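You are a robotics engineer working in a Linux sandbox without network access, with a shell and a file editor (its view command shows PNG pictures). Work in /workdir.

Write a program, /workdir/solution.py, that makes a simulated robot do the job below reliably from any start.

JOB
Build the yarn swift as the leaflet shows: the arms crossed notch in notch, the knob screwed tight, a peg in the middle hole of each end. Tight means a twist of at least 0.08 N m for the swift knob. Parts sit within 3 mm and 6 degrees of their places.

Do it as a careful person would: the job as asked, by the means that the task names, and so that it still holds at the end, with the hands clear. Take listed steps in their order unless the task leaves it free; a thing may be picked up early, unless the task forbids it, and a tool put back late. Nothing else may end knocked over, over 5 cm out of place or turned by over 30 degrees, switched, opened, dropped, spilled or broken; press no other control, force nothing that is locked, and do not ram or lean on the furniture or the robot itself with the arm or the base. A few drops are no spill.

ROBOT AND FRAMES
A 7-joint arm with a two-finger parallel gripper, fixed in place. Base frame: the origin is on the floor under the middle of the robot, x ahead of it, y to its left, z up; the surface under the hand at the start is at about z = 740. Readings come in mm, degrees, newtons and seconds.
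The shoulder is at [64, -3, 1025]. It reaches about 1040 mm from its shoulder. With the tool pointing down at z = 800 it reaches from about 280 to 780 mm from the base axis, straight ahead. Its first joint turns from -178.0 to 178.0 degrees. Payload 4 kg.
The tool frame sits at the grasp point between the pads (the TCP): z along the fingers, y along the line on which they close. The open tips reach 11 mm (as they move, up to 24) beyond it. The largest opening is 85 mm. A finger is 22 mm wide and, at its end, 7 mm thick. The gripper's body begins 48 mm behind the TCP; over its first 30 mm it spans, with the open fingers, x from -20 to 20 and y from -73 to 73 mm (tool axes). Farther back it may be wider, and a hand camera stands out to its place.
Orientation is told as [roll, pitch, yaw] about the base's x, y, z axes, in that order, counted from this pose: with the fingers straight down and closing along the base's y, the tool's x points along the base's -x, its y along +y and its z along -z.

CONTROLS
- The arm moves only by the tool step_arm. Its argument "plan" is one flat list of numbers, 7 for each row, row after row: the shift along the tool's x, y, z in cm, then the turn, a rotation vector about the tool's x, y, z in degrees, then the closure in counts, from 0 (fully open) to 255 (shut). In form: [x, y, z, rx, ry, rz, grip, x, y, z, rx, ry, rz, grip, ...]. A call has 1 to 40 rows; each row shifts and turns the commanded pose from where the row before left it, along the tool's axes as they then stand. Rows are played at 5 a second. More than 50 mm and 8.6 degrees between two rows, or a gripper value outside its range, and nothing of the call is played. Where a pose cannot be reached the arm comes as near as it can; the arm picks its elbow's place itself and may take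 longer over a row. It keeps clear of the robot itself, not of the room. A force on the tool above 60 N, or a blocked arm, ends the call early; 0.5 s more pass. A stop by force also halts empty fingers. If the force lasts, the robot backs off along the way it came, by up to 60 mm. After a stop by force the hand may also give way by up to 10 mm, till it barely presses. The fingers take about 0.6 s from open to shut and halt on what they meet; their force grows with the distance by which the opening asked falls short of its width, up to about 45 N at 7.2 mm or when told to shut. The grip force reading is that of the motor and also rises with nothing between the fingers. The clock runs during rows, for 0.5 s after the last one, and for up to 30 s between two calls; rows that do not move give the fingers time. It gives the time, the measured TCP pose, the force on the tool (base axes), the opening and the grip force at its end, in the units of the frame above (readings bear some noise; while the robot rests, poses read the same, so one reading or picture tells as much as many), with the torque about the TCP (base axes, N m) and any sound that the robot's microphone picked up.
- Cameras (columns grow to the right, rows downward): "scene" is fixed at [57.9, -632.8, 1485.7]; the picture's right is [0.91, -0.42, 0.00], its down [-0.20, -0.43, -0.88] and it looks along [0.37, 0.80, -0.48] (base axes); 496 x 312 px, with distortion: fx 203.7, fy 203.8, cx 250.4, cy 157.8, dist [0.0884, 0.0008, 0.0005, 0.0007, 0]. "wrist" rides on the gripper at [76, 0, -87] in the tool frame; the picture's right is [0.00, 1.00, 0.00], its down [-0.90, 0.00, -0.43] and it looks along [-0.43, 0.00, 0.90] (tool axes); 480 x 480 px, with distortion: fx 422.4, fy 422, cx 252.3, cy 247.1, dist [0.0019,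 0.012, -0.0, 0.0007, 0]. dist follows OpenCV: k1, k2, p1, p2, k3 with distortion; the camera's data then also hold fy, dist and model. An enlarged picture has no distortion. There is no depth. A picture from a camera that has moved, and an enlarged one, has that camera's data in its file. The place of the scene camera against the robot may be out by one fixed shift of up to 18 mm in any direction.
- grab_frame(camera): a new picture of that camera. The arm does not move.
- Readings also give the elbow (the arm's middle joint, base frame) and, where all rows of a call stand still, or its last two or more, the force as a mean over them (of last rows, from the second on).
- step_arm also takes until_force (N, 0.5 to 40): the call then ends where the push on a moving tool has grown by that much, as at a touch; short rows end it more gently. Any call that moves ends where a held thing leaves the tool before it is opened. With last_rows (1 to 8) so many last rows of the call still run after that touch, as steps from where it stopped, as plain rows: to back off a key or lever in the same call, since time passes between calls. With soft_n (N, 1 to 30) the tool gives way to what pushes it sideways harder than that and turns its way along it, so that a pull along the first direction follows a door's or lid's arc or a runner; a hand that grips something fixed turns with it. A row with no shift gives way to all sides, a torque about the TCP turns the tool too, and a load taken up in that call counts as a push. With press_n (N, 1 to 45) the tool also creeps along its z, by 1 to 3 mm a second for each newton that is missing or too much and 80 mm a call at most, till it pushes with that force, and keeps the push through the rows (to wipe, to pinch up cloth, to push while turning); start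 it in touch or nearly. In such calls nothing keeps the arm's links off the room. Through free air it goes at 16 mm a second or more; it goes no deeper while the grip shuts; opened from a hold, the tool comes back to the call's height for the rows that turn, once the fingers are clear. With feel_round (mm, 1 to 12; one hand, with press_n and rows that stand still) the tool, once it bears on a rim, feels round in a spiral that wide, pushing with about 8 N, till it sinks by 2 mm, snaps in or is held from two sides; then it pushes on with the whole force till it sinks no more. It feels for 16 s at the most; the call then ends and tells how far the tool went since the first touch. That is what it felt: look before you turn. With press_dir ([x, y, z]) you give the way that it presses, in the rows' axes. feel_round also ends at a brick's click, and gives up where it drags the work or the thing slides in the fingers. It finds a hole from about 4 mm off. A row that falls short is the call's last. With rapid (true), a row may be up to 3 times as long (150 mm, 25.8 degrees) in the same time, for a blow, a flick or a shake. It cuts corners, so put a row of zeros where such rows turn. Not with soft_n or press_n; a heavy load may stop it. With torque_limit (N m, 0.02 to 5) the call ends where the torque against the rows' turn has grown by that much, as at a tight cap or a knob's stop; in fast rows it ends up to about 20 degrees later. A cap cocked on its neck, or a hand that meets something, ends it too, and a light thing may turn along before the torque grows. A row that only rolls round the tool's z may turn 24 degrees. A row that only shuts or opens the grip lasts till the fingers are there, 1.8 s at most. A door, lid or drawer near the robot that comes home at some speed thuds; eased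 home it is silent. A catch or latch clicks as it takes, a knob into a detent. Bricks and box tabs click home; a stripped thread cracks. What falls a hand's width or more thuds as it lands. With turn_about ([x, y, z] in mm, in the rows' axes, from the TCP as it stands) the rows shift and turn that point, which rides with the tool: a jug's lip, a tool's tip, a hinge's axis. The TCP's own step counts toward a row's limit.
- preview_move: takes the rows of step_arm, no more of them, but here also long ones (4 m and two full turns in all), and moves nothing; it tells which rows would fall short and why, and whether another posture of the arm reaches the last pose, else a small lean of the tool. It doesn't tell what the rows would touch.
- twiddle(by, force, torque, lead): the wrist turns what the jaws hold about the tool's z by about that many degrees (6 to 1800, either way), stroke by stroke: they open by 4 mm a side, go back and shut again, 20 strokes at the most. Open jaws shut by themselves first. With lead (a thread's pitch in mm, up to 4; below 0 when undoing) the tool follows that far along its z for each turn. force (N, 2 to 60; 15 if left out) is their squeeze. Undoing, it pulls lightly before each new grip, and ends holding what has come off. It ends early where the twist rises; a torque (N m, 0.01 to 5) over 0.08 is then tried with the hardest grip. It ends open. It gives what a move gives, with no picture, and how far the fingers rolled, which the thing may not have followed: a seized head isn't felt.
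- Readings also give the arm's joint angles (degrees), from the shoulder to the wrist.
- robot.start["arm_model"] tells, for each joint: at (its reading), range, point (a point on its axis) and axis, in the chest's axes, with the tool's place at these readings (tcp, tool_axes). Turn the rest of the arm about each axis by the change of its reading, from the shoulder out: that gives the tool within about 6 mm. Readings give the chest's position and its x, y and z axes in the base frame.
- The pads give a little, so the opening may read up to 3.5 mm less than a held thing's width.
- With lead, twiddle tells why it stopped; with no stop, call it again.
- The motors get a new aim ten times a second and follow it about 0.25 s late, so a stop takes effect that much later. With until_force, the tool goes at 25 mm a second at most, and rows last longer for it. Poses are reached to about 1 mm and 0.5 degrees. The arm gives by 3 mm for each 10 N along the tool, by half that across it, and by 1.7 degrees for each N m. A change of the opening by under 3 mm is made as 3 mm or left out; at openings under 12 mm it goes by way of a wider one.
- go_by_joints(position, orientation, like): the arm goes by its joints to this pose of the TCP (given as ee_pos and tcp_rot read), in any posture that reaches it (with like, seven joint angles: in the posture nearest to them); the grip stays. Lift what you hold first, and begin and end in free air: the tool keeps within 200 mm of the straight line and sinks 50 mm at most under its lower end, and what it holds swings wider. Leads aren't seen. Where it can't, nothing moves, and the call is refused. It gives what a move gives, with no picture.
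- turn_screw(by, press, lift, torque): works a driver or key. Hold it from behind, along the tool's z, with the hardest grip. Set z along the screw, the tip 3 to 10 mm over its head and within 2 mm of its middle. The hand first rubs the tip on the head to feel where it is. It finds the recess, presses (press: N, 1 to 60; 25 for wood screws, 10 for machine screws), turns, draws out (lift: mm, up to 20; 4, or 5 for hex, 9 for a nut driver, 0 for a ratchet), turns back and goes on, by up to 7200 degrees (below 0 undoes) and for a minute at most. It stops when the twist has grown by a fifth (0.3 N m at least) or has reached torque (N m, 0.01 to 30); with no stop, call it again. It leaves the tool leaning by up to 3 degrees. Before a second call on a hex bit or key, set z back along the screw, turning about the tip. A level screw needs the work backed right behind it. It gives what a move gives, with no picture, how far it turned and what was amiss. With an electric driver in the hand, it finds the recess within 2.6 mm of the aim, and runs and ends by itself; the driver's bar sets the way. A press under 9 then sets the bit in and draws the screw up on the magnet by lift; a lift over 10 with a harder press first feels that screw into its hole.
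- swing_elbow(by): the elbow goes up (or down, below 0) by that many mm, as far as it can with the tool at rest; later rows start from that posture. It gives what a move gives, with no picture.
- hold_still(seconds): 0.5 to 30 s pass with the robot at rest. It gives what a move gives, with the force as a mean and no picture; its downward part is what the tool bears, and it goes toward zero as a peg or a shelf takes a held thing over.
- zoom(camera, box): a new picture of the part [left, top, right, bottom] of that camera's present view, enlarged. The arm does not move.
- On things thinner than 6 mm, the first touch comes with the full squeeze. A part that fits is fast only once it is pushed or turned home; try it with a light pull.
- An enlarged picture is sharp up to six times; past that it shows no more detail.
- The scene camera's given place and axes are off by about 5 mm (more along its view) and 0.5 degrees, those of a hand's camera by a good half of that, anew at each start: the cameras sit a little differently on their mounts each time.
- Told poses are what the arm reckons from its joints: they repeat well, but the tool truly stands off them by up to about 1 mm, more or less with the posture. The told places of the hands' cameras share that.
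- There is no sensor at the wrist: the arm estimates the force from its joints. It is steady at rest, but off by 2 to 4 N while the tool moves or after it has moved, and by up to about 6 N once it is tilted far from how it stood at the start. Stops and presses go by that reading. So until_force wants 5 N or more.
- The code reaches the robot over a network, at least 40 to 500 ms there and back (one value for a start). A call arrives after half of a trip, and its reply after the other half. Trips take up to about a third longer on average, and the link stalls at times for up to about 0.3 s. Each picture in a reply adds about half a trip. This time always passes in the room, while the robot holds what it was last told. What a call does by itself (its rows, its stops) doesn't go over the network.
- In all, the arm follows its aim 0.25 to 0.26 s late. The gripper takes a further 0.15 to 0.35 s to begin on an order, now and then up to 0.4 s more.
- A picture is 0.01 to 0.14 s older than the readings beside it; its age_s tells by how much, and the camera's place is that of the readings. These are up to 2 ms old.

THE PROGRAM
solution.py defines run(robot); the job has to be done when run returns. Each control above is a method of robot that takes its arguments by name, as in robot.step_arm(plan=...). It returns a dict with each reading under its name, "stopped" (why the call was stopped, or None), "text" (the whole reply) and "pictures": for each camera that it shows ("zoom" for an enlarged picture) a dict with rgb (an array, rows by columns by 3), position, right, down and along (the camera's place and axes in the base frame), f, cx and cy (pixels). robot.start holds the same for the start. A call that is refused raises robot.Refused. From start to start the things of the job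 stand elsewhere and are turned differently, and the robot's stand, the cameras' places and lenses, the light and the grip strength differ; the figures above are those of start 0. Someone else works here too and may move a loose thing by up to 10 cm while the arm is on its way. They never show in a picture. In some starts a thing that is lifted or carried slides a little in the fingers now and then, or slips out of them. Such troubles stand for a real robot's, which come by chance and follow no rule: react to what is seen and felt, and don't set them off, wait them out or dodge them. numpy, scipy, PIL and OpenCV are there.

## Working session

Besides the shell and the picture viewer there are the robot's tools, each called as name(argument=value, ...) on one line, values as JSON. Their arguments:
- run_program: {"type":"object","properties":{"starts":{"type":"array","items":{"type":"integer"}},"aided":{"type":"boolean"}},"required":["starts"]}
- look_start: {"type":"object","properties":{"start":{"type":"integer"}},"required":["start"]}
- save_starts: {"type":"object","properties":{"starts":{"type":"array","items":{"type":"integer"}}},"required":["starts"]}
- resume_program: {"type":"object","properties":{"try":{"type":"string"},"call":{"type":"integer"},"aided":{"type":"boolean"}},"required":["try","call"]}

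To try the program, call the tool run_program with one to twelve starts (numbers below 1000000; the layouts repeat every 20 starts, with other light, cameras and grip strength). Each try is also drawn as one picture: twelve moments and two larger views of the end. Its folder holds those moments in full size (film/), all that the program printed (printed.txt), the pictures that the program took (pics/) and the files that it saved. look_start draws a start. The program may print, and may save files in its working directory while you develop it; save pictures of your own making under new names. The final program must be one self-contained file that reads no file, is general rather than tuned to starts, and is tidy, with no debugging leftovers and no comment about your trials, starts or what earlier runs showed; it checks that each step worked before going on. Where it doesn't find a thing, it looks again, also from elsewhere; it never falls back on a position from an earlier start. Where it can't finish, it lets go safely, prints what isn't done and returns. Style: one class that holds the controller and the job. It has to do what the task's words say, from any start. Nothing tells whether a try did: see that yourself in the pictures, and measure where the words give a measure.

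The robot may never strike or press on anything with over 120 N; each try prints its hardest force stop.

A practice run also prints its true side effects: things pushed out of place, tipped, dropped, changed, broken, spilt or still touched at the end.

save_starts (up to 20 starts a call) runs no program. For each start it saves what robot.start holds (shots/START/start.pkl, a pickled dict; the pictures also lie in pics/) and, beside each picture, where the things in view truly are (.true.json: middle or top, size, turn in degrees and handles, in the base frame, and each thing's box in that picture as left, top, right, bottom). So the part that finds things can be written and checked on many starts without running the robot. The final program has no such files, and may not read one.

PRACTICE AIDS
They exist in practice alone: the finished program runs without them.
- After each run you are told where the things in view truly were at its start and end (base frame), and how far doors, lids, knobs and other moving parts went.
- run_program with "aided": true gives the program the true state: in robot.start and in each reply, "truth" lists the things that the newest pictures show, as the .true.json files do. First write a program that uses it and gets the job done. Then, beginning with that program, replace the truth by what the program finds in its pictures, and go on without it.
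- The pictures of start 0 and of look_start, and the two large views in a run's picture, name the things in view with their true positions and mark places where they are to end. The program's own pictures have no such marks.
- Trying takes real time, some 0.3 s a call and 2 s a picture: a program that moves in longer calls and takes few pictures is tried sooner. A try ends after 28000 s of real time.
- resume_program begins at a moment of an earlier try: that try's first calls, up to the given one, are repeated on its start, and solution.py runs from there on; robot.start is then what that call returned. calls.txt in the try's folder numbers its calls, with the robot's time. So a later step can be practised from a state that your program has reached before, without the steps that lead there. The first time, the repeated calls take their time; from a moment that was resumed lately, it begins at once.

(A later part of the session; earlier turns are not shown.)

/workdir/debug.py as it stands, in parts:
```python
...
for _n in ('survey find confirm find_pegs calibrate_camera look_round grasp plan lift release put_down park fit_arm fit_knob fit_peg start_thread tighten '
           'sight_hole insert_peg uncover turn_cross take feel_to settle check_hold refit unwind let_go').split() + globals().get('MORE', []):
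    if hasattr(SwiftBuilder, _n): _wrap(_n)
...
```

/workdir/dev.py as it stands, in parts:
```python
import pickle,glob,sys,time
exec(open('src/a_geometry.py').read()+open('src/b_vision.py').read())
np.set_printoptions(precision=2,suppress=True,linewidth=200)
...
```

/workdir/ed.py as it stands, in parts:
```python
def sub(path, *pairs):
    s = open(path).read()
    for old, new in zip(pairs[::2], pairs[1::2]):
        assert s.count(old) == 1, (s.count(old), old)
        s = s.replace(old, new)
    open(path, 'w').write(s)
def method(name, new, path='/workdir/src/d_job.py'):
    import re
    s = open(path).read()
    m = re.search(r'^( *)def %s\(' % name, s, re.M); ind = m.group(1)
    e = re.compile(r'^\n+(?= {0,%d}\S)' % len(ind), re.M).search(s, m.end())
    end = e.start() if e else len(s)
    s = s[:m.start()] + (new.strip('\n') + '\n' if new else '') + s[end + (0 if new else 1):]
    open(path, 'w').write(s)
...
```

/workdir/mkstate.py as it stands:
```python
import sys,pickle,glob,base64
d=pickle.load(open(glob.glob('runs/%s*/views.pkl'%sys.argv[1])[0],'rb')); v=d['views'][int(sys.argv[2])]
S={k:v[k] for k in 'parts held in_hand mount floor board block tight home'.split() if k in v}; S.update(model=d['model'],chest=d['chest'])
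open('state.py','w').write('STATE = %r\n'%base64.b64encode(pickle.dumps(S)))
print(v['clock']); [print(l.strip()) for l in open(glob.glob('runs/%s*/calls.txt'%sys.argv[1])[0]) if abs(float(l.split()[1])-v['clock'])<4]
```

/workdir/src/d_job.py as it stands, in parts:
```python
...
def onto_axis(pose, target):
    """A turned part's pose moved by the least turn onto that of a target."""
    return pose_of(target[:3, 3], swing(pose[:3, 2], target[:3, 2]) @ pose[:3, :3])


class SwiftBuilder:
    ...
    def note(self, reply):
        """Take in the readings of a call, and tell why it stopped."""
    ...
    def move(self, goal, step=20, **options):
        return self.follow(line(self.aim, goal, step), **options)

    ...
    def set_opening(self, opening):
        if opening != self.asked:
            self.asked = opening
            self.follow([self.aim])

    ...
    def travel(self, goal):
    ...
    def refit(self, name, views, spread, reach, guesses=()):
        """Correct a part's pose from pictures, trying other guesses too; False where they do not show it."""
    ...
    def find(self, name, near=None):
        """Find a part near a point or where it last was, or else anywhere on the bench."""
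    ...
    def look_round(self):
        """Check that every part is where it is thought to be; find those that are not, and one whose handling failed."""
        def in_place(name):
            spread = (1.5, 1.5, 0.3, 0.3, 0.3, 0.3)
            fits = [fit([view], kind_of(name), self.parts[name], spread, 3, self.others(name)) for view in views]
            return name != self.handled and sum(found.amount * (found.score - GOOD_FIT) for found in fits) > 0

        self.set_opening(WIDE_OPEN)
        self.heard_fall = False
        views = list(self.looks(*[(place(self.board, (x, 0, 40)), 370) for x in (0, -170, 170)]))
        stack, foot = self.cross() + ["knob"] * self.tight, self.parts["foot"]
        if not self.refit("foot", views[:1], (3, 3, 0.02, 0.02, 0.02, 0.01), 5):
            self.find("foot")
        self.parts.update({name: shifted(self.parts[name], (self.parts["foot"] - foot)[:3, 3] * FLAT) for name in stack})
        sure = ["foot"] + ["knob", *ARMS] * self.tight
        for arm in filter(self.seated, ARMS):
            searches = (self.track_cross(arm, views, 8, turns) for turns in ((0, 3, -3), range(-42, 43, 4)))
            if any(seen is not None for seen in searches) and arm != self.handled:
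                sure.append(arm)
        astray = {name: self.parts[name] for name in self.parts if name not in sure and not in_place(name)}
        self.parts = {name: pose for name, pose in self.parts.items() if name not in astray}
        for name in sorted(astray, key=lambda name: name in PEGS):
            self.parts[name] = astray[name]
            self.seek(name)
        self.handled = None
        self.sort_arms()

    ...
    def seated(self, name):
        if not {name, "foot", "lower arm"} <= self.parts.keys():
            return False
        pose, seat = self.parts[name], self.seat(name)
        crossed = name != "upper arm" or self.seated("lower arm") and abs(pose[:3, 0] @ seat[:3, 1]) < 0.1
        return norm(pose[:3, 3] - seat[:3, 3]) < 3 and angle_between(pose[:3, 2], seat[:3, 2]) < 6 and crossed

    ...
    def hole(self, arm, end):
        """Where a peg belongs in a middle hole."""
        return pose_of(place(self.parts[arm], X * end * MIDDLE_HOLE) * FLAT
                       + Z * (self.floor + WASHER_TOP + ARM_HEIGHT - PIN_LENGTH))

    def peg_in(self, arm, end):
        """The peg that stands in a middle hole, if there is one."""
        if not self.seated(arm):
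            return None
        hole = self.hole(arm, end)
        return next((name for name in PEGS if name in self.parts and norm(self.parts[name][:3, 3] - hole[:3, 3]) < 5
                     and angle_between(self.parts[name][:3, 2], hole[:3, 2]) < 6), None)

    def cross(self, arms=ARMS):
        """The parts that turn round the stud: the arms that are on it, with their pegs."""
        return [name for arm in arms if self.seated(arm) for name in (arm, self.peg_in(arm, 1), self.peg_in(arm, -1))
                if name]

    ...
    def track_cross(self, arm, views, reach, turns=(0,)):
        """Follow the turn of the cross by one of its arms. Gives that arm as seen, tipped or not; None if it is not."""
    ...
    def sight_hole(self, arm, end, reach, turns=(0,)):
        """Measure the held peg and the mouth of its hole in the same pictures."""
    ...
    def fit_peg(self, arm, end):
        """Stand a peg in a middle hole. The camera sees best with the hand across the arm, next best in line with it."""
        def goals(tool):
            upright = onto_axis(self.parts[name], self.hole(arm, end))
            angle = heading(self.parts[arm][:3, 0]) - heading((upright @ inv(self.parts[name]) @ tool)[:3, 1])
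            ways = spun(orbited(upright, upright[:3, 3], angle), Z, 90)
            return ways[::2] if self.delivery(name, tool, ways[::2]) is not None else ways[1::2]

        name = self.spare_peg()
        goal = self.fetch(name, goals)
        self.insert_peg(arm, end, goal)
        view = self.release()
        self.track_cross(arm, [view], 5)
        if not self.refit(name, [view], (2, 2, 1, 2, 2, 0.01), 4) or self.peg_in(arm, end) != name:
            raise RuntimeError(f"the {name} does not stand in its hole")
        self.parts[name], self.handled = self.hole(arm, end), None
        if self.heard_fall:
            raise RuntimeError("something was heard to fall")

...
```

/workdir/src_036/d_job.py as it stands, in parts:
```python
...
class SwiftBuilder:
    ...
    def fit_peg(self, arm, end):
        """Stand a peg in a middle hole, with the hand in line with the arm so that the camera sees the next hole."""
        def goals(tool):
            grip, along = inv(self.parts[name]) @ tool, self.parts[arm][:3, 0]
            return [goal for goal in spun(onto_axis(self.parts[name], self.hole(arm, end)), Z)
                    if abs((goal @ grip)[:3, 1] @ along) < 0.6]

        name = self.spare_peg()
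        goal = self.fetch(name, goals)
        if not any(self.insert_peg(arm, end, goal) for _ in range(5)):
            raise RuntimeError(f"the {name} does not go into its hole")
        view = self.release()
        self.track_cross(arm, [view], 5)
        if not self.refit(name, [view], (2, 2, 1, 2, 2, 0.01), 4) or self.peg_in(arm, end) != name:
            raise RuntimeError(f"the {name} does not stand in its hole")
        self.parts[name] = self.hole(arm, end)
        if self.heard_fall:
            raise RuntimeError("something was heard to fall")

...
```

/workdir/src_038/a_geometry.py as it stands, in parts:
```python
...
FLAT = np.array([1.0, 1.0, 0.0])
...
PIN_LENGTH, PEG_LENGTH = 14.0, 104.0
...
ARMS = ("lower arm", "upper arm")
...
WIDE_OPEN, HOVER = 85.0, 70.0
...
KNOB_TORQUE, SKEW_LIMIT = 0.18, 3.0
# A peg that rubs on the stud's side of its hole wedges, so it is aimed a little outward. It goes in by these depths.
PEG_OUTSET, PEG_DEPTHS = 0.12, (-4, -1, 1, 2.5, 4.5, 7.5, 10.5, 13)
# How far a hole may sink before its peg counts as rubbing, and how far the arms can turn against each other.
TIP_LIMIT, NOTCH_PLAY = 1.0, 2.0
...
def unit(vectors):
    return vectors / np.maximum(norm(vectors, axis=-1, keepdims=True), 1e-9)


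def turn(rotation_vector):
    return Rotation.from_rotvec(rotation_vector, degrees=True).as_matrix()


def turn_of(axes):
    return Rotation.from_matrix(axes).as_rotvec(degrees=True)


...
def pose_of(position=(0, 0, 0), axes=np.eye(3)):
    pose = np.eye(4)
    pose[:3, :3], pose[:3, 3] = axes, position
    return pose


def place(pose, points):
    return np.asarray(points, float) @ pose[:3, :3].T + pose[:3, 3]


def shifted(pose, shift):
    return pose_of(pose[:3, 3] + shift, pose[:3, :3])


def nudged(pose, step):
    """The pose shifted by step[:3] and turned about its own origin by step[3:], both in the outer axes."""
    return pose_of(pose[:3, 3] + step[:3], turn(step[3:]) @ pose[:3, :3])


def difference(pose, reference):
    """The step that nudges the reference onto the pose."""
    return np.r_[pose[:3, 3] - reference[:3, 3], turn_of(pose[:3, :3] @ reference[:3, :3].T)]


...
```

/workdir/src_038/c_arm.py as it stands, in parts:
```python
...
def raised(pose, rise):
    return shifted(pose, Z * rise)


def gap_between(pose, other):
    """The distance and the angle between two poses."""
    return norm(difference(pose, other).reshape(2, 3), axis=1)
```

```bash
cd /workdir && cat src/b_vision.py src/c_arm.py; cat an_peg2.py; cat h_servo.py
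```

```text
# ---------------------------------------------------------------- pictures

def told_mount(picture, tool):
    """The camera's pose in the tool frame, as the robot tells it."""
    left, _, right = np.linalg.svd(np.array([picture["right"], picture["down"], picture["along"]]).T)
    return inv(tool) @ pose_of(picture["position"], left @ right)


def make_view(picture, tool, opening, mount):
    return SimpleNamespace(rgb=np.float32(picture["rgb"]), tool=tool, camera=tool @ mount, hand=hand_boxes(opening),
                           focal=np.array([picture["f"], picture.get("fy", picture["f"])]),
                           centre=np.array([picture["cx"], picture["cy"]]), dist=picture.get("dist", np.zeros(5)))


def project(view, points, camera=None):
    local = place(inv(view.camera if camera is None else camera), points)
    x, y = np.moveaxis(np.clip(local[..., :2] / np.maximum(local[..., 2:], 1), -2, 2), -1, 0)
    k1, k2, p1, p2, k3 = view.dist
    r2 = x * x + y * y
    bulge = 1 + r2 * (k1 + r2 * (k2 + r2 * k3))
    return view.centre + view.focal * np.stack([x * bulge + 2 * p1 * x * y + p2 * (r2 + 2 * x * x),
                                                y * bulge + 2 * p2 * x * y + p1 * (r2 + 2 * y * y)], axis=-1)


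def sample(image, pixels):
    return cv2.remap(image, np.float32(pixels), None, cv2.INTER_CUBIC, borderMode=cv2.BORDER_REPLICATE)


def in_picture(view, pixels, margin):
    return ((pixels >= margin) & (pixels <= np.array(view.rgb.shape[1::-1]) - 1 - margin)).all(axis=-1)


def box_round(view, point, width):
    """The square part of a picture that shows so many mm round a point."""
    size = np.array(view.rgb.shape[1::-1])
    half = np.clip(view.focal[0] * width / 2 / norm(point - view.camera[:3, 3]), size.min() / 12, size.min() / 2.5)
    middle = np.clip(project(view, point), half, size - half)
    return np.int32(np.r_[middle - half, middle + half]).tolist()


def behind_boxes(view, points, pose, boxes):
    """Which lines of sight to these points pass through one of the boxes."""
    eye, ends = place(inv(pose), view.camera[:3, 3]), place(inv(pose), points)
    ways = (ends - eye)[:, None]
    with np.errstate(divide="ignore", invalid="ignore"):
        first, second = (boxes[:, 0] - eye) / ways, (boxes[:, 1] - eye) / ways
    enter, leave = np.minimum(first, second).max(axis=-1), np.maximum(first, second).min(axis=-1)
    return ((enter < leave) & (enter > 0.05) & (enter < 1)).any(axis=1)


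def hidden(view, points, others=()):
    """Which points lie behind the hand or behind other parts, given as (kind, pose)."""
    behind = behind_boxes(view, points, view.tool, view.hand)
    for kind, pose in others:
        if kind == "arm":
            behind |= behind_boxes(view, points, pose, ARM_BOXES + [[-1], [1]] * FLAT)
            continue
        eye, ends = place(inv(pose), view.camera[:3, 3]), place(inv(pose), points)
        ways = unit(eye - ends)
        nearest = ((Z * PROFILES[kind][-1, 1] / 2 - ends) * ways).sum(axis=1)
        lengths = np.maximum(nearest[:, None] + np.linspace(-1, 1, 25) * PROFILES[kind].max() * 0.6, 3)
        behind |= distance(kind, ends[:, None] + ways[:, None] * lengths[..., None]).min(axis=1) < 1
    return behind


# ---------------------------------------------------------------- fitting outlines

def match_edges(view, kind, pose, reach, others=()):
    """Search across the part's expected outline, up to reach mm to each side, for its edges in the picture."""
    edges = outline(kind, place(inv(pose), view.camera[:3, 3]))
    points = place(pose, edges[:, :3])
    pixels = project(view, points)
    seen = in_picture(view, pixels, 4) & ~hidden(view, points, others)
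    if seen.sum() < 6:
        return None
    edges, points, pixels = edges[seen], points[seen], pixels[seen]
    along = unit(project(view, points + 0.1 * edges[:, 3:6] @ pose[:3, :3].T) - pixels)
    across = along[:, ::-1] * [1, -1]
    outward = project(view, points + 0.1 * edges[:, 6:9] @ pose[:3, :3].T) - pixels
    across *= np.where((outward * across).sum(axis=1, keepdims=True) < 0, -1, 1)
    scale = view.focal[0] / norm(points - view.camera[:3, 3], axis=1)
    span = max(2.5, reach * np.median(scale))
    blur = max(0.9, span / 7)
    offsets = np.arange(-round((span + 3 * blur) / blur * 2), round((span + 3 * blur) / blur * 2) + 1) * blur / 2
    line = pixels[:, None] + offsets[:, None] * across[:, None]
    colours = np.mean([sample(view.rgb, line + side * along[:, None]) for side in (-1.2, 0, 1.2)], axis=0)
    # Blur spreads bright over dark, except in linear light; so steps in brightness are placed there.
    gamma = 1 + 1.2 * edges[:, 10, None, None]
    colours = (np.maximum(colours, 0) + 15) ** gamma
    step = -7 * gaussian_filter1d(colours, 2, axis=1, order=1) / colours.mean(axis=1, keepdims=True) / gamma
    strength = (edges[:, 9:10] * (step @ TINTS[kind]) + edges[:, 10:11] * step.mean(axis=2)
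                + edges[:, 11:12] * norm(step, axis=2) / np.sqrt(3))
    middle, low, high = strength[:, 1:-1], strength[:, :-2], strength[:, 2:]
    peaks = np.where((middle >= low) & (middle > high), middle, 0) * np.maximum(
        0, 1 - (offsets[1:-1] / (1.3 * span)) ** 2)
    pick = np.arange(len(peaks)), peaks.argmax(axis=1)
    fraction = (high - low)[pick] / np.maximum(2 * (2 * middle - low - high)[pick], 1e-6)
    offset = offsets[1:-1][pick[1]] + np.clip(fraction, -1, 1) * blur / 2
    return SimpleNamespace(view=view, local=edges[:, :3], found=pixels + offset[:, None] * across, across=across,
                           scale=scale, weight=edges[:, 12], clarity=np.clip((peaks[pick] - 0.03) / 0.12, 0, 1))


def misfit(match, pose, camera=None):
    """How far, in mm, the matched edges lie from those of the part in this pose."""
    error = project(match.view, place(pose, match.local), camera) - match.found
    return (error * match.across).sum(axis=1) / match.scale


def fit(views, kind, guess, spread, reach, others=(), frame=None):
    """Fit a part to pictures. The spread is that of the guess: shifts and turns in a frame, by default at the part.

    Gives the pose, the share of the outline in view that the pictures bear out, and the amount in view.
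    """
    frame, pose, lever = pose_of(guess[:3, 3]) if frame is None else frame, guess, np.eye(6)
    lever[:3, 3:] = np.radians(np.cross(np.eye(3), frame[:3, 3] - guess[:3, 3])).T
    prior = np.kron(np.eye(2), frame[:3, :3].T) @ lever / np.array(spread, float)[:, None]
    reaches = [reach * 0.6 ** k for k in range(8) if reach * 0.6 ** k > 1.0] + [1.0, 0.8]
    for reach in reaches:
        matches = [match for match in (match_edges(view, kind, pose, reach, others) for view in views) if match]
        if not matches:
            return SimpleNamespace(pose=guess, score=0.0, amount=0.0, matches=[])
        errors = np.concatenate([misfit(match, pose) for match in matches])
        slopes = np.array([np.concatenate([misfit(match, nudged(pose, 0.05 * step)) for match in matches]) - errors
                           for step in np.eye(6)]).T / 0.05
        pixel = np.concatenate([1 / match.scale for match in matches])
        weight = np.concatenate([match.weight for match in matches])
        clarity = np.concatenate([match.clarity for match in matches])
        noise = np.maximum(0.25 * reach, 0.6 * pixel)
        step, offset = np.zeros(6), difference(pose, guess)
        for softness in (3, 2, 1.4, 1, 1, 1):
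            trust = weight * clarity / (1 + ((errors + slopes @ step) / (softness * noise)) ** 2) ** 2 / (2 * noise) ** 2
            step = -np.linalg.solve(slopes.T @ (trust[:, None] * slopes) + prior.T @ prior,
                                    slopes.T @ (trust * errors) + prior.T @ prior @ offset)
        pose = nudged(pose, step)
    agreement = clarity * np.exp(-((errors + slopes @ step) / np.maximum(0.6, 1.6 * pixel)) ** 2)
    return SimpleNamespace(pose=pose, score=weight @ agreement / weight.sum(), amount=weight.sum(), matches=matches)


def calibrate(sightings, mount, floor):
    """The camera's pose in the tool frame and the height of the board, from level parts seen in several turns of the hand.

    Each sighting is (number of the part, its pose, matched edges).
    """
    numbers = sorted({number for number, _, _ in sightings})
    poses = {number: pose for number, pose, _ in sightings}

    def errors(values):
        moved = {number: nudged(poses[number], [x, y, values[6], 0, 0, spin])
                 for number, (x, y, spin) in zip(numbers, values[7:].reshape(-1, 3))}
        misfits = [misfit(match, moved[number], match.view.tool @ nudged(mount, values[:6]))
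                   * np.sqrt(match.weight) * match.clarity for number, _, match in sightings]
        return np.concatenate(misfits)

    def residuals(values):
        soft = 0.3 * np.arcsinh(errors(values) / 0.3)
        level = floor + values[6] - TABLE - BOARD_THICKNESS
        return np.r_[soft, values[:3] / 3, values[3:6] / 0.4, level / 1.0, values[7:] / 30]

    values = least_squares(residuals, np.zeros(7 + 3 * len(numbers)), max_nfev=20).x
    return nudged(mount, values[:6]), floor + values[6]


# ---------------------------------------------------------------- searching whole pictures

def overhead(view, centre, size, step, angle=0.0, others=()):
    """The picture as a map of the level plane through centre: log colours, where they are seen, and the places."""
    ticks = np.arange(-size / 2, size / 2, step)
    grid = centre + ticks[None, :, None] * direction(angle) + ticks[:, None, None] * direction(angle + 90)
    pixels = project(view, grid)
    coarse = grid[::4, ::4]
    covered = hidden(view, coarse.reshape(-1, 3), others).reshape(coarse.shape[:2])
    covered = cv2.resize(cv2.dilate(np.uint8(covered), np.ones((3, 3))), grid.shape[:2], interpolation=cv2.INTER_NEAREST)
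    colours = np.log(np.maximum(sample(cv2.GaussianBlur(view.rgb, (0, 0), 0.7), pixels), 0) + 15)
    return colours, np.float32(in_picture(view, pixels, 2) & (covered == 0)), grid


def local_mean(field, seen, mask):
    """The mean of the seen part of a field under a mask, at each place; nan where too little is seen."""
    kernel = np.float32(mask / mask.sum())
    share = cv2.filter2D(seen, -1, kernel, borderType=cv2.BORDER_CONSTANT)
    total = cv2.filter2D(np.float32(field * seen), -1, kernel, borderType=cv2.BORDER_CONSTANT)
    return np.where(share > 0.6, total / np.maximum(share, 0.6), np.nan)


def peaks(scores, least, count, apart):
    """The highest places of a map, at least so many cells apart, as indices."""
    scores, found = np.nan_to_num(scores, nan=-1.0), []
    while len(found) < count and scores.max() >= least:
        row, column = np.unravel_index(scores.argmax(), scores.shape)
        found.append((row, column))
        scores[max(0, row - apart):row + apart + 1, max(0, column - apart):column + apart + 1] = -1
    return found


def gaze_point(view, height):
    origin, along = view.camera[:3, 3], view.camera[:3, 2]
    return origin + along * (height - origin[2]) / along[2]


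def field_of(view, height):
    """The middle and width of what a picture shows of a level plane."""
    centre = gaze_point(view, height)
    return centre, 1.5 * norm(centre - view.camera[:3, 3])


def find_blobs(view, kind, height, radius, least, others=()):
    """Middles of round patches of a part's colour."""
    step = radius / 10
    colours, seen, grid = overhead(view, *field_of(view, height), step, others=others)
    field = colours @ TINTS[kind]
    ranges = np.hypot(*np.mgrid[-16:17, -16:17])
    scores = local_mean(field, seen, ranges < 9) - local_mean(field, seen, (ranges > 12) & (ranges < 16))
    return [grid[peak] for peak in peaks(scores, least, 3, 20)]


def find_bars(view, kind, height, length, width, least, others=()):
    """Middles and headings of straight bars of a part's colour, the clearest first."""
    step = width / 8
    colours, seen, grid = overhead(view, *field_of(view, height), step, others=others)
    layers = np.float32(np.dstack([np.clip(colours @ TINTS[kind] - np.median((colours @ TINTS[kind])[seen > 0]),
                                           -0.1, 0.5) * seen, seen]))
    cells, size = round(length / step), len(grid)
    found = []
    for angle in np.arange(0, 180, np.degrees(0.5 * width / length)):
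        warp = cv2.getRotationMatrix2D((size / 2, size / 2), angle, 1)
        turned = cv2.warpAffine(layers, warp, (size, size))

        def mean(long, wide, down=0, right=0):
            sums = np.roll(cv2.blur(turned, (long, wide), borderType=cv2.BORDER_CONSTANT), (down, right), (0, 1))
            return np.where(sums[..., 1] > 0.5, sums[..., 0] / np.maximum(sums[..., 1], 0.5), np.nan)

        ends = np.fmax(mean(5, 7, right=cells // 2 + 4), mean(5, 7, right=-cells // 2 - 4))
        scores = mean(cells, 7) - np.fmax(mean(cells, 3, 7), mean(cells, 3, -7)) - 0.15 * np.nan_to_num(ends)
        for row, column in peaks(scores, least, 5, 8):
            x, y = cv2.invertAffineTransform(warp) @ [column, row, 1]
            found.append((scores[row, column], grid[0, 0] + step * np.array([x, y, 0]), angle))
    bars = []
    for _, middle, angle in sorted(found, key=lambda bar: -bar[0]):
        if all(abs((middle - other) @ direction(way + 90)) > width or abs((middle - other) @ direction(way)) > length
               or abs(wrap(2 * (angle - way))) > 40 for other, way in bars):
            bars.append((middle, angle))
    return bars[:4]


def find_heads(views, centre, size):
    """Places where the round heads of standing pegs show in all the views; centre is at the height of their tops."""
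    step = 0.6
    rows, columns = np.mgrid[-20:21, -20:21] * step
    doubled = 2 * np.arctan2(rows, columns)
    scores = []
    for view, (radius, depth) in product(views, ((6, 0), (9, 4))):
        colours, seen, grid = overhead(view, centre - Z * depth, size, step)
        gx, gy = (cv2.Sobel(cv2.GaussianBlur(colours, (0, 0), 1), -1, *order, scale=1 / 8) for order in ((1, 0), (0, 1)))
        limit = seen / ((gx * gx + gy * gy).sum(axis=2) + 0.03 ** 2)
        band = np.exp(-((np.hypot(rows, columns) - radius) / 0.8) ** 2)
        scores.append(sum(cv2.filter2D(np.float32(field.sum(axis=2) * limit), -1, band * wave / band.sum())
                          for field, wave in ((gx * gx - gy * gy, np.cos(doubled)), (2 * gx * gy, np.sin(doubled)))))
    return [grid[peak] * FLAT + Z * centre[2] for peak in peaks(np.mean(scores, axis=0), 0.15, 6, 30)]


# ---------------------------------------------------------------- the robot's arm

def links_of(start):
    """The shoulder's place, the lengths of the links, and joint ranges that keep off stretched postures."""
    model = start["arm_model"]
    points = np.array(model["point"] + [model["tcp"]]) + start["chest position"]
    low, high = np.array(model["range"]).T
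    low[3], low[5] = 14, 6
    return SimpleNamespace(shoulder=np.r_[points[0, :2], points[1, 2]], low=low, high=high,
                           lengths=norm(points[[3, 5, 7]] - points[[1, 3, 5]], axis=1))


def posture(links, tool):
    """The joint angles, with the elbow straight up, that reach a pose; None where there are none."""
    (upper, fore, hand), along = links.lengths, tool[:3, 2]
    wrist = tool[:3, 3] - hand * along - links.shoulder
    cosine = (wrist @ wrist - upper ** 2 - fore ** 2) / (2 * upper * fore)
    if abs(cosine) > 1:
        return None
    elbow = np.arccos(cosine)
    lift = np.arccos(wrist[2] / norm(wrist)) - np.arctan2(fore * np.sin(elbow), upper + fore * cosine)
    outward = unit(wrist * FLAT)
    forearm, sideways = outward * np.sin(lift + elbow) + Z * np.cos(lift + elbow), np.cross(Z, outward)
    twist = np.arctan2(-along @ sideways, along @ np.cross(sideways, forearm))
    hinge = sideways * np.cos(twist) + np.cross(sideways, forearm) * np.sin(twist)
    roll = np.arctan2(np.cross(hinge, tool[:3, 1]) @ along, -hinge @ tool[:3, 1])
    joints = np.degrees([np.arctan2(wrist[1], wrist[0]), lift, 0, elbow, twist,
                         np.arccos(np.clip(forearm @ along, -1, 1)), roll])
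    return joints if ((joints > links.low) & (joints < links.high)).all() else None


def strain(links, tool):
    """How awkward a pose is for the arm: infinite at or near the limits of its joints."""
    joints = posture(links, tool)
    margin = -1 if joints is None else min((joints - links.low).min(), (links.high - joints).min())
    return np.inf if margin < 8 else 30 / margin + abs(joints[4]) / 60 + abs(joints[6]) / 90


def passable(links, poses):
    """Whether the arm can follow these poses without a jump in any joint."""
    joints = [posture(links, pose) for pose in poses]
    return all(angles is not None for angles in joints) and np.abs(np.diff(joints, axis=0)).max() < 50


def line(start, end, step, long_way=False):
    """Poses along a straight move, at most step mm apart, from the start to the end."""
    first = tool_angles(start[:3, :3])
    change, shift = wrap(tool_angles(end[:3, :3]) - first), end[:3, 3] - start[:3, 3]
    change[0] -= long_way * np.copysign(360, change[0])
    count = 1 + int(max(norm(shift) / step, np.abs(change).sum() / np.clip(step / 4, 1, 8)))
    return [pose_of(start[:3, 3] + share * shift, tool_axes(*first + share * change))
            for share in np.linspace(0, 1, count + 1)]


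def raised(pose, rise):
    return shifted(pose, Z * rise)


def gap_between(pose, other):
    """The distance and the angle between two poses."""
    return norm(difference(pose, other).reshape(2, 3), axis=1)
import sys,re,glob
for f in sorted(sum([glob.glob('runs/%s*/log.txt'%a) for a in sys.argv[1:]],[])):
    new=False
    for l in open(f):
        if re.match(r'\s*[\d.]+ +insert_peg',l):
            print(); print(f[5:17].split('/')[0],l.split()[0],l.split()[2][0],'%2s'%l.split()[4],end=' '); new=True
        m=re.search(r'LOOK \d+ <.*\|(\S+) (\S+)',l)
        if m and new: print('%4.0f %2.0f'%(float(m[1]),float(m[2])),end=''); new=False; first=True
        m=re.search(r'PEG rel r (\S+) t (\S+) z (\S+) mouth z (\S+) sc \S+ (.*)',l)
        if m and float(m[3])<2.5: print('|%2.0f %4.1f %4.1f %4.1f%s'%(-float(m[3]),float(m[1]),float(m[2]),float(m[4]),'!'*int(max(eval(m[5]) or [0]))),end='')
print()


def HOOK(b):
    def run():
        b.unwind()
        aim = [b.hub()]
        def go(g, step=20, **k): b.follow(line(aim[0], g, step), **k); aim[0] = g
        for g in (pose_of((600, 280, 900), tool_axes(-135)), pose_of((500, 400, 920), tool_axes(-150, 25))):
            go(raised(g, 30)); go(g, 8)
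            for tag, d, step in (('up3', [0, 0, 3, 0, 0, 0], 20), ('mix', [2, -2, 3, .7, .7, 1], 20), ('up10 slow', [0, 0, 10, 0, 0, 0], 1.5), ('mix2', [-4, 4, 6, 0, 0, 0], 3)):
                E = []
                for k in range(5): go(nudged(g, np.array(d, float))); go(g, step); E.append(difference(b.tool, g))
                _log(tag, 'mean', np.mean(E, axis=0), 'sd', np.std(E, axis=0))
            E = []
            for k in range(10): gg = raised(g, -2 * k - 2); go(gg); E.append(difference(b.tool, gg))
            _log('stairs mean', np.mean(E, axis=0), 'sd', np.std(E, axis=0))
            E = []; rng = np.random.default_rng(0)
            for k in range(10): gg = nudged(g, rng.normal(size=6) * [8, 8, 8, 2, 2, 2]); go(gg); E.append(difference(b.tool, gg))
            _log('random mean', np.mean(E, axis=0), 'sd', np.std(E, axis=0))
    b.run = run
```

```bash
cd /workdir && python an_peg2.py 039 038 | cut -c1-260; ls runs | tail -20; cat h_x.py | head -60
```

```text
038_start1 426.9 u -1 -135 15| 0 -0.1  0.3  0.9| 1 -0.1  0.3  0.9| 3 -0.5 -0.3  1.1| 6  0.2 -0.0  0.7| 8  0.1  0.2  1.0|11  0.1 -0.0  0.7|14 -0.3  0.2  0.6
038_start1 476.8 l -1 -135 15|-1  0.4 -0.1 -0.1| 1  0.4  0.1 -0.2| 2  0.3  0.1 -0.0| 4  0.3  0.0 -0.1| 7  0.3 -0.1 -0.1|11 -0.2  0.2 -0.2|13 -0.1 -0.1 -0.2
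038_start1 527.8 l  1 -134 15|-0  0.4  0.3 -0.1| 0  0.2 -0.3  0.0| 3  0.2 -0.2 -0.0| 5  0.1  0.1  0.3| 7  0.0 -0.1 -0.0|10  0.1  0.0 -0.2|13  0.1 -0.2  0.2
038_start1 578.2 u  1  136 15|-1 -0.1  0.0  0.2| 1 -0.3  0.5  0.4| 3  0.2 -0.1  0.4| 5  0.2 -0.2  0.3| 7 -0.2 -0.2  0.0|10  0.3  0.3  0.2|13 -0.0  0.1  0.5
038_start10 531.4 u -1  135 14|-1  0.3 -0.5  0.1| 1  0.5 -0.1  0.3| 3  0.4  0.1  0.3| 5 -0.1  0.2 -0.1| 7  0.0  0.2  0.2|10  0.2  0.1  0.1|13  0.4  0.7  0.3
038_start10 581.4 l  1 -135 15|-0  0.5  0.1 -0.1| 0  0.5  0.0 -0.0| 2 -0.3  0.6  0.0| 5 -0.2  0.3 -0.1| 7  0.3  0.9  0.0|10  0.3  0.5 -0.1|13  0.4 -0.3  0.2
038_start10 629.7 l -1 -135 15|-1  0.0  0.6 -0.2| 1  0.0  0.5 -0.4| 2 -0.1 -0.1 -0.3| 4  0.0 -0.1 -0.4| 7  0.2 -0.0 -0.0|10  0.3  0.3 -0.1|12 -0.2 -0.6 -0.4
038_start10 682.2 u  1  -45 15|-0 -0.2 -0.3  0.3| 2  0.3 -0.0  0.4| 3 -0.2  0.3  0.2| 5  0.0  0.3  0.6| 8 -0.1  0.2  0.3|11  0.0  0.2  0.4|14  0.3 -0.0  0.3
038_start3 618.0 u  1 -134 20|-1  0.2  0.3  0.6| 2  0.3  0.4  0.8| 3  0.3 -0.2  0.4| 5  0.1 -0.1  0.7| 8  0.0 -0.1  0.4|12  0.2 -0.2  0.8|14 -0.0  1.0  0.7
038_start3 660.5 l  1 -136 15|-1  0.5  0.1  0.1| 1  0.1 -1.1  0.2| 3  0.2  0.2 -0.2| 5  0.0 -0.3 -0.1| 7 -0.2 -1.1  0.3|10 -0.3 -0.6  0.3|11 -0.5 -0.3 -1.4!|11 -0.1 -0.2  3.6!|11 -0.2 -0.6  0.7|12 -0.3 -0.5 -0.6
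038_start3 706.5 l -1 -131 15|-1  0.3 -0.3 -0.2| 1  0.3 -0.3 -0.2| 2 -0.2 -0.1 -0.1| 4 -0.2  0.0 -0.2| 7  0.3 -0.5 -0.3|10  0.3 -0.2 -0.3|13 -0.2  0.1 -0.4
038_start3 756.4 u -1  138 15|-1  0.1  0.7 -0.1| 1  0.1  0.6  0.1| 2  0.1  0.2 -0.0| 4  0.0 -0.8  0.1| 7 -0.2 -0.7  0.1|11  0.2  0.6  0.1|14  0.1 -0.2  0.0
038_start4 442.7 u -1 -135 15|-0  0.1 -0.1  0.3| 1  0.3 -0.2 -0.1| 2  0.2 -0.2 -0.5| 4 -0.1 -0.1 -0.0| 8 -0.1 -0.1 -0.0|10  0.1 -0.3  0.2|13  0.2 -0.2 -0.2
038_start4 483.8 l -1 -135 15|-0  0.1 -0.4 -0.2| 1  0.0  0.1 -0.2| 2  0.1  0.1 -0.0| 4  0.2  0.1 -0.3| 8 -0.3  0.1 -0.0|10  0.1 -0.6 -0.2|13  0.1 -0.3 -0.2
038_start4 529.3 l  1 -135 15|-1  0.0 -0.6 -0.0| 0  0.1 -0.6 -0.0| 2 -0.4  0.2 -0.0| 4  0.2  0.6 -0.1| 7  0.2  0.2 -0.1|10 -0.4 -0.0 -0.0|13 -0.3 -0.0 -0.1
038_start4 569.0 u  1  135 14|-1 -0.4 -0.1  0.2| 1 -0.4 -0.1  0.2| 2  0.4  0.0  0.2| 5  0.3 -0.1  0.3| 8 -0.4  0.0  0.4|11  0.1 -0.3  0.1|14  0.1 -0.1  0.3
038_start8 471.9 u -1 -134 15|-0  0.4 -0.1  0.9| 2  0.5 -0.2  1.0| 3  0.3 -0.0  0.6| 6  0.2 -0.2  1.4| 8  0.2 -0.1  1.2|12  0.1 -0.1  1.1|14  0.1  0.0  1.2
038_start8 535.7 l -1 -134 15|-1 -0.3  0.2 -0.0| 1  0.3 -0.4 -0.0| 3  0.2 -0.2 -0.1| 5  0.2 -0.1  0.1| 7  0.3  0.3 -0.1|10  0.3 -0.2 -0.1|13  0.3  0.1  0.0
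038_start8 599.4 l  1 -134 15|-1 -0.3 -0.3  0.2| 1  0.5  0.2  0.1| 3  0.4  0.3 -0.1| 4  0.3  0.3 -0.0| 8  0.3  0.3  0.0|10  0.2  0.2  0.0|13 -0.1 -1.0 -0.0
038_start8 659.5 u  1  -44 15|-1 -0.0 -0.1  0.1| 1 -0.2 -0.0  0.1| 3 -0.1 -0.1  1.2| 5  0.1  0.1  0.2| 8  0.1  0.2  0.1|11  0.2 -0.3  0.2|13 -0.0 -0.0  0.2
038_start9 483.0 u -1 -135 15|-0  0.6  0.2  0.7| 2 -0.2  0.3  0.8| 3 -0.1  0.2  0.6| 5  0.1  0.1  0.6| 8 -0.4  0.1  0.8|11  0.0 -0.2  0.7|13  0.2  0.3  0.5
038_start9 536.8 l -1 -135 15|-1  0.2 -0.5 -0.4| 1  0.2 -0.3 -0.6| 2  0.2 -0.3 -0.5| 4  0.3 -0.2 -0.4| 7  0.2 -0.3 -0.2|10  0.1 -0.5 -0.6|13  0.2 -0.2 -0.3
038_start9 596.1 l  1 -135 15|-1 -0.1 -0.6 -0.2| 1 -0.1 -0.6 -0.5| 3  0.3  0.5 -0.2| 4  0.3  0.3 -0.2| 7  0.2  0.5 -0.4|11 -0.1  0.5 -0.3|13 -0.1  0.4 -0.3
038_start9 653.4 u  1  -45 15|-1  0.3  0.5  0.0| 1  0.2  0.6 -0.2| 2 -0.0 -0.1 -0.1| 5 -0.1  0.0 -0.3| 7 -0.3  0.2 -0.1|11  0.3  0.1  0.0|13 -0.3 -0.1 -0.3
039_start0 439.1 u -1 -135 20|-1  0.1  0.1  0.9| 2  0.2 -0.7  0.4| 3  0.2 -0.4  0.7| 5 -0.5 -0.0  0.9| 8 -0.1 -0.4  0.5|11 -0.1  0.1  0.9|14  0.1 -0.1  0.7
039_start0 485.8 l  1 -135 15|-0  0.3 -0.2 -0.0| 1  0.2 -0.2  0.3| 3  0.4  0.5 -0.0| 5 -0.1 -0.1  0.0| 7 -0.1 -0.1  0.2|11  0.2 -0.0 -0.0|13  0.2 -0.3  0.4
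039_start0 527.2 l -1 -135 15|-1 -0.2  0.3  0.0| 1  0.0  0.2 -0.1| 2 -0.1 -0.0  0.1| 4 -0.1 -0.0  0.1| 7 -0.1 -0.0 -0.1|11  0.5  0.2 -0.3|13  0.5  0.2 -0.1
039_start0 581.7 u  1  135 15|-0  0.8  0.3  0.3| 2  0.7  0.3  0.3| 3 -0.4 -0.1  0.6| 5 -0.4 -0.4  0.2| 8  0.2 -0.1  0.2|11  0.3 -0.2  0.3|13  0.2 -0.2  0.1
039_start11 455.9 u -1 -136 15|-0 -0.3  0.3  0.7| 1 -0.1  0.3 -0.1| 3  0.1  0.2  0.4| 5 -0.1  0.7  0.2| 8 -0.1  0.6  0.2|11  0.1 -0.4  0.6|13  0.1  0.2 -0.2
039_start11 497.4 l -1 -135 15|-1  0.1 -0.3  0.0| 0 -0.1  0.2  0.1| 3  0.2 -0.3  0.0| 5  0.1 -0.2 -0.3| 7 -0.1 -0.0  0.0|10 -0.1  0.0 -0.2|13 -0.1 -0.2 -0.1
039_start11 541.8 l  1 -135 15|-1 -0.0 -0.2  0.1| 1  0.3 -0.3 -0.0| 2 -0.0 -0.1  0.1| 4  0.3  0.2  0.2| 8  0.4 -0.0 -0.1|11  0.5 -0.7  0.3|13  0.3  0.4  0.4
039_start12 606.2 u -1 -135 14|-1 -0.2  0.3  0.7| 1  0.2 -0.5  0.5| 3  0.1 -0.3  0.3| 4 -0.1  0.1  0.1| 7 -0.2  0.1 -0.4|10  0.0  0.1 -0.1|12  0.1  0.1 -0.7
039_start12 667.1 l -1 -135 15|-1  0.6 -0.2  0.3| 1 -0.2 -0.6 -0.4| 2 -0.3  0.0 -0.3| 4  0.3 -0.5 -0.1| 8  0.4 -0.4 -0.1|11  0.3 -0.5 -0.4|13  0.3 -0.3 -0.3
039_start12 729.7 l  1 -134 15|-1  0.0  0.1 -0.0| 1  0.1  0.0 -0.2| 2  0.1  0.1 -0.1| 4  0.2  0.1 -0.0| 7  0.1  0.2  0.0|11  0.2 -0.1 -0.1|13  0.3  0.4 -0.1
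039_start12 787.2 u  1  135 15|-1  0.7 -0.4  0.1| 2 -0.2  0.3  0.4| 3 -0.2  0.0  0.3| 5 -0.2  0.0 -0.0| 7 -0.2  0.1  0.2|11  0.0  0.3  0.2|14  0.0 -0.4  0.0
039_start13 453.5 u -1 -134 15|-1  0.1 -0.3  0.4| 1  0.4 -0.4  0.2| 2 -0.3  0.1  0.3| 4  0.1 -0.1  0.1| 8  0.0 -0.1  0.1|10  0.1  0.1 -0.4|13  0.1 -0.4  0.1
039_start13 505.7 l -1 -134 15|-2  0.6 -0.0  0.1| 0 -0.5  0.2 -0.3| 2  0.3  0.0 -0.3| 4  0.3  0.0 -0.3| 7  0.4  0.1  0.1|10  0.4  0.1 -0.2|13  0.3  0.2 -0.0
039_start13 556.6 l  1 -134 15|-1  0.6 -0.1  0.1| 1 -0.4 -0.3 -0.0| 3  0.4  0.1 -0.1| 5  0.4  0.3  0.0| 7 -0.3  0.3  0.0|11 -0.2  0.1 -0.1|13 -0.2 -0.0 -0.1
039_start13 606.0 u  1  -44 15|-1  0.4 -0.2  0.5| 2 -0.3 -0.2  0.5| 0  0.1  4.7 -2.7!!!|-1 -0.4  1.3  0.5| 1 -0.5  0.2  0.5| 2  0.3  0.0  0.5| 5 -0.1  0.0  0.2| 8 -0.2 -0.1  0.2|11  0.2  0.1  0.3|13  0.3 -0.0  0.3
039_start5 428.3 u -1 -135 25|-1  0.0 -0.0  0.1| 1  0.1 -0.0 -0.0| 1  0.0  0.1 -1.1| 5  0.0 -0.0  0.1| 7 -0.1  0.1 -0.5|10 -0.0  0.2 -0.3|11 -0.2 -0.0 -2.0| 9  0.2  0.5  1.6| 9  0.0 -0.3 -1.3!| 7  0.2  0.5  2.4!| 6  0.0  0.6 -0.8|10 -0.3  0.1  0.2|10 -0.3  0.2
039_start5 498.6 l -1 -135 15|-2  0.1  0.4 -0.2| 1  0.5  0.2 -0.3| 2  0.1 -0.0 -0.4| 4  0.1  0.0 -0.2| 7  0.1 -0.0 -0.2|10  0.1 -0.1 -0.4|13  0.0 -0.2 -0.2
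039_start5 547.2 l  1 -135 15|-1  0.2 -0.0 -0.1| 1  0.3 -0.2 -0.2| 2  0.2 -0.0 -0.2| 4 -0.2  0.4 -0.1| 8 -0.1  0.4 -0.0|10 -0.0  0.5 -0.2|14  0.0 -0.1 -0.0
039_start5 585.1 u  1  135 15|-1 -0.8 -0.6  0.1| 1 -0.1 -0.1 -0.0| 2 -0.4 -0.1  0.0| 5 -0.4 -0.1  0.1| 8 -0.4 -0.5  0.0|10 -0.0 -0.2  0.1|13  0.0 -0.2  0.2
039_start7 430.3 u -1 -134 20|-1  0.4  0.5  0.3| 2 -0.1 -0.1  0.2| 2  0.2 -0.3  0.2| 5  0.2 -0.3  0.1| 7 -0.2 -0.2 -0.1|10 -0.0 -0.2 -0.0|13 -0.1  0.9  0.1
039_start7 483.9 l -1 -134 15|-1  0.5 -0.6 -0.4| 0 -0.3 -0.7 -0.3| 2 -0.2 -0.5 -0.3| 4 -0.3  0.1 -0.3| 7 -0.2  0.1 -0.1|10 -0.2 -0.2 -0.6|12 -0.1  0.3 -0.4
039_start7 539.1 l  1 -134 15|-1  0.1 -0.3 -0.2| 1  0.1 -0.4 -0.2| 3 -0.3  0.5 -0.2| 5 -0.3  0.4 -0.4| 7  0.1  0.2  0.3|10  0.1  0.2 -0.2|13  0.1 -0.1  0.0
039_start7 592.9 u  1 -153 25
039_start7 716.4 u  1  -61 15|-1  0.1 -0.1 -0.0| 2 -0.3  0.1 -0.1| 3  0.3  0.3  0.4| 5 -0.1  0.0 -0.1| 7  0.2 -0.2  0.2|11  0.1 -0.2 -0.1|13 -0.1 -0.3  0.2
038_start4
038_start8
038_start9
039_start0
039_start11
039_start12
039_start13
039_start5
039_start7
040_start11
041_start11
042_start11
043_start11
044_start11
045_start11
046_start11
047_start11
048_start11
049_start11
050_start11
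LIMIT=5000
def TT(b):
    d=b.robot.grab_frame(camera='wrist'); _st['truth']=d.get('truth') or _st['truth']
    A=[t for t in d['truth'] if t['name']=='swift arm']; P=[t for t in d['truth'] if t['name']=='swift peg' and t['centre'][2]!=802]
    return ' '.join('%d/%d'%(t['yaw'],min(t['tilt'],180-t['tilt'])) for t in A)+'|'+' '.join('%d/%d/%d'%(t['centre'][2]-845,t['tilt'],t['yaw']) for t in P), P
def HOOK(b):
    name=b.held; b.held=None; arm='lower arm'
    TT(b); b.set_opening(b.opening+5); b.parts[name]=b.hole(arm,1)
    for z in np.repeat([4,5,6,7,8,9,10,11],5):
        b.set_opening(38)
        if b.track_cross(arm,[b.look()],4) is None:
            b.rise(70); b.robot.hold_still(seconds=3)
            if b.track_cross(arm,[b.look()],8,range(-30,31,4)) is None: break
        b.parts[name]=b.hole(arm,1); s,P=TT(b)
        if not any(norm(np.array(p['centre'])-place(b.parts[name],52*Z))<5 for p in P): break
        u=unit((b.parts[name]-b.parts['foot'])[:3,3]*FLAT); t=np.cross(Z,u)
        g=pose_of(b.parts[name][:3,3]+Z*72,tool_axes(heading(u)+90,15))
        if gap_between(b.tool,g)[0]>20: b.move(raised(g,70))
        b.settle(g,again=2); b.set_opening(0); z0=b.tool[2,3]
        b.held,b.in_hand=name,inv(b.tool)@b.parts[name]
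        for h in np.r_[np.arange(2,z,2),z]:
            for tr in range(4):
                b.move(raised(g,h)); m=b.track_cross(arm,[b.look(place(b.parts[name],Z*14),115)],3); m=place(m,(150,0,9)); d=b.parts[name][:3,3]-m
                if abs(m[2]-b.floor-58)<.6: break
                _log('RES   tip %.1f r %.1f'%(m[2]-b.floor-58,d@u)); g=shifted(g,-u*.25); b.move(raised(g,h-2))
        s2=TT(b)[0]; b.held=None; dz=b.tool[2,3]-z0; b.set_opening(b.opening+5); s3=TT(b)[0]; b.robot.hold_still(seconds=1)
        _log('RES z %4.1f m %4.1f'%(dz,m[2]-b.floor-58),' ',s2,'>',s3,'>',TT(b)[0])
    return True
```

```bash
cd /workdir && cp -r src src_050 && cat > /tmp/e1.py <<'EOF'
from ed import *
method('follow', '''
    def follow(self, poses, gain=0.4, **options):
        """Play the steps between these poses, and come to rest.

        The joints stick and slip, so only part of the error that is left goes into the start of the next move.
        """
        closure = max(0, round(255 * (1 - self.asked / WIDE_OPEN)))
        rows, reached = [], poses[0]
        for pose in poses[1:] + poses[-1:]:
            step = inv(reached) @ pose
            shift, rotation = step[:3, 3].round(1), turn_of(step[:3, :3]).round(2)
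            rows.append([*shift / 10, *rotation, closure])
            reached = reached @ pose_of(shift, turn(rotation))
        for first in range(0, len(rows), 40):
            stopped = self.note(self.robot.step_arm(plan=np.ravel(rows[first:first + 40]).tolist(), **options))
            if stopped:
                return stopped
        if "press_n" not in options and (gap_between(self.tool, reached) < (3, 2)).all():
            self.aim = nudged(reached, gain * (len(poses) > 1) * difference(self.tool, reached))
        return None
''')
method('insert_peg', '''
    def lower_peg(self, arm, end, entry):
        """Step the held peg down from the pose that has it at the mouth of its hole; False where it has to start anew.

        A peg that rubs tips the cross too lightly to be felt, so the hand stops to look after each step. Its aim
        follows the mean of the misses, since chasing each one would make the joints hunt.
        """
        depth, outset, levels = -PEG_DEPTH + PEG_STEP / 2, PEG_OUTSET, []
        self.move(raised(entry, PEG_STEP - depth), 5)
        for count in range(1, 24):
            self.move(raised(entry, -depth), gain=0)
            mouth = self.sight_hole(arm, end, 3, (0, 1.5, -1.5))
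            outward = unit((mouth - self.parts[arm][:3, 3]) * FLAT)
            miss = self.parts[self.held][:3, 3] - (mouth + outset * outward - depth * Z)
            if depth < 0:
                levels.append(mouth[2])
            if depth < 0 and count > 2 and norm(miss * FLAT) > 1.5:
                break
            if depth > 0 and mouth[2] < np.median(levels) - TIP_LIMIT:
                depth -= 2 * PEG_STEP
                self.move(raised(entry, -depth), 1, gain=0)
                entry, outset = shifted(entry, PEG_OUTSET * outward), outset + PEG_OUTSET
            elif depth >= PEG_DEPTH:
                return True
            entry = shifted(entry, -np.clip(miss, -1, 1) / min(count + 0.5, 7))
            depth += PEG_STEP
        self.move(raised(entry, PEG_DEPTH), 1)
        return False

    def insert_peg(self, arm, end, goal):
        """Bring the held peg upright over its hole, and lower it in."""
        def entry():
            return onto_axis(tool @ self.in_hand, pose_of(mouth)) @ inv(self.in_hand)

        tool, mouth = goal @ inv(self.in_hand), place(self.hole(arm, end), Z * PIN_LENGTH)
        for _ in range(4):
            self.travel(raised(entry(), 20))
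            mouth = self.sight_hole(arm, end, 8, (0, 3, -3))
            if self.lower_peg(arm, end, entry()):
                return
        raise RuntimeError(f"the {self.held} does not go into its hole")
''')
sub(J, '''        depth, outset, levels = -PEG_DEPTH + PEG_STEP / 2, PEG_OUTSET, []
''', '''        depth, outset, levels = PEG_DEPTH - 11 * PEG_STEP, PEG_OUTSET, []
''',
'''        if not self.refit(name, [view], (2, 2, 1, 2, 2, 0.01), 4) or self.peg_in(arm, end) != name:
''', '''        self.parts[name] = self.hole(arm, end)
        if not self.refit(name, [view], (2, 2, 3, 2, 2, 0.01), 4) or self.peg_in(arm, end) != name:
''',
'''        stack, foot = self.cross() + ["knob"] * self.tight, self.parts["foot"]
        if not self.refit("foot", views[:1], (3, 3, 0.02, 0.02, 0.02, 0.01), 5):
            self.find("foot")
        self.parts.update({name: shifted(self.parts[name], (self.parts["foot"] - foot)[:3, 3] * FLAT) for name in stack})
        sure = ["foot"] + ["knob", *ARMS] * self.tight
        for arm in filter(self.seated, ARMS):
            searches = (self.track_cross(arm, views, 8, turns) for turns in ((0, 3, -3), range(-42, 43, 4)))
            if any(seen is not None for seen in searches) and arm != self.handled:
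                sure.append(arm)
''', '''        stack, foot, arms = self.cross() + ["knob"] * self.tight, self.parts["foot"], on_stud()
        if not self.refit("foot", views[:1], (3, 3, 0.02, 0.02, 0.02, 0.01), 5) and not arms:
            self.find("foot")
        shift = (self.parts["foot"] - foot)[:3, 3] * FLAT
        self.parts.update({name: shifted(self.parts[name], shift) for name in stack})
        sure = ["foot"] + ["knob", *ARMS] * self.tight + [arm for arm in on_stud() if arm != self.handled]
''',
'''        self.set_opening(WIDE_OPEN)
        self.heard_fall = False
''', '''        def on_stud():
            return [arm for arm in ARMS if self.seated(arm) and any(
                self.track_cross(arm, views, 8, turns) is not None for turns in ((0, 3, -3), range(-42, 43, 4)))]

        self.set_opening(WIDE_OPEN)
        self.heard_fall = False
''')
sub('src/a_geometry.py', '''# A peg that rubs on the stud's side of its hole wedges, so it is aimed a little outward. It goes in by these depths.
PEG_OUTSET, PEG_DEPTHS = 0.12, (-4, -1, 1, 2.5, 4.5, 7.5, 10.5, 13)
''', '''# A peg that rubs on the stud's side of its hole wedges, so it is aimed a little outward. It goes down in steps, and
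# is let go just before its collar would press on the arm.
PEG_OUTSET, PEG_STEP, PEG_DEPTH = 0.12, 2.0, 11.5
''')
EOF
python /tmp/e1.py 2>&1 || (cd /workdir && PYTHONPATH=. python /tmp/e1.py); ./build.sh h_none.py; grep -n "lower_peg" src/d_job.py; grep -n "insert_peg\|fit_peg" runs/039_start11/log.txt | head; grep -n "LOOK" runs/039_start11/log.txt | awk '$2>430 && $2<460' | head -20
```

```text
885:    def lower_peg(self, arm, end, entry):
922:            if self.lower_peg(arm, end, entry()):
262: 441.1  fit_peg upper arm -1
284: 455.9   insert_peg upper arm -1 <692.5 423.8 794.9|-30.4 180.0 0.0>
344: 483.2  fit_peg lower arm -1
366: 497.4   insert_peg lower arm -1 <691.4 211.5 794.9|-30.5 180.0 0.0>
426: 527.9  fit_peg lower arm 1
448: 541.8   insert_peg lower arm 1 <479.9 424.3 794.9|-14.9 -180.0 0.0>
509: 568.1  !! fit_peg RuntimeError('the fourth peg does not stand in its hole') 
259: 439.4    LOOK 43 <586.5 318.8 836.7|-155.3 0.0 0.3> 
267: 445.7     LOOK 44 <415.4 493.5 894.0|-104.8 14.9 -0.2> 
272: 449.2     LOOK 45 <415.7 494.8 830.2|-104.8 14.9 -0.2> 
281: 455.9    LOOK 46 <416.2 494.7 849.3|-104.9 15.1 0.2> 
```

```bash
cd /workdir && sed -i 's/sight_hole insert_peg/sight_hole insert_peg lower_peg/' debug.py && python mkstate.py 039_start11 43 && sed -n 255,263p runs/039_start11/log.txt
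```

```text
439.4
141 439.4 s twiddle
142 439.4 s grab_frame
143 441.1 s step_arm
144 442.3 s step_arm
 385.1      = True sc 0.89 n 66 [585.8  318.62 813.01] ax [-0.01  0.   57.3 ] h 0.0 err [-0.2  0.6  3. ] tilt 0 yaw -47.0
 385.1    settle <585.8 318.6 839.0|81.2 0.0 0.0>
 386.8      = None [-0.3  -0.12  0.09 -0.18  0.13 -0.  ] F [0.9, 0.5, -0.2]
 439.4    STOP the twist at the wrist rose to the torque asked for None [586.5, 318.8, 836.7] [1.4, 0.9, -0.8] 456.0
 439.4    LOOK 43 <586.5 318.8 836.7|-155.3 0.0 0.3> 
 439.4    refit knob . . 3 .
 439.4      = True sc 0.93 n 67 [586.2  318.3  810.58] ax [ 0.   0.  57.3] h 0.0 err [0.2 0.3 1.6] tilt 0 yaw -133.0
 441.1  fit_peg upper arm -1
 441.1   take third peg .
```

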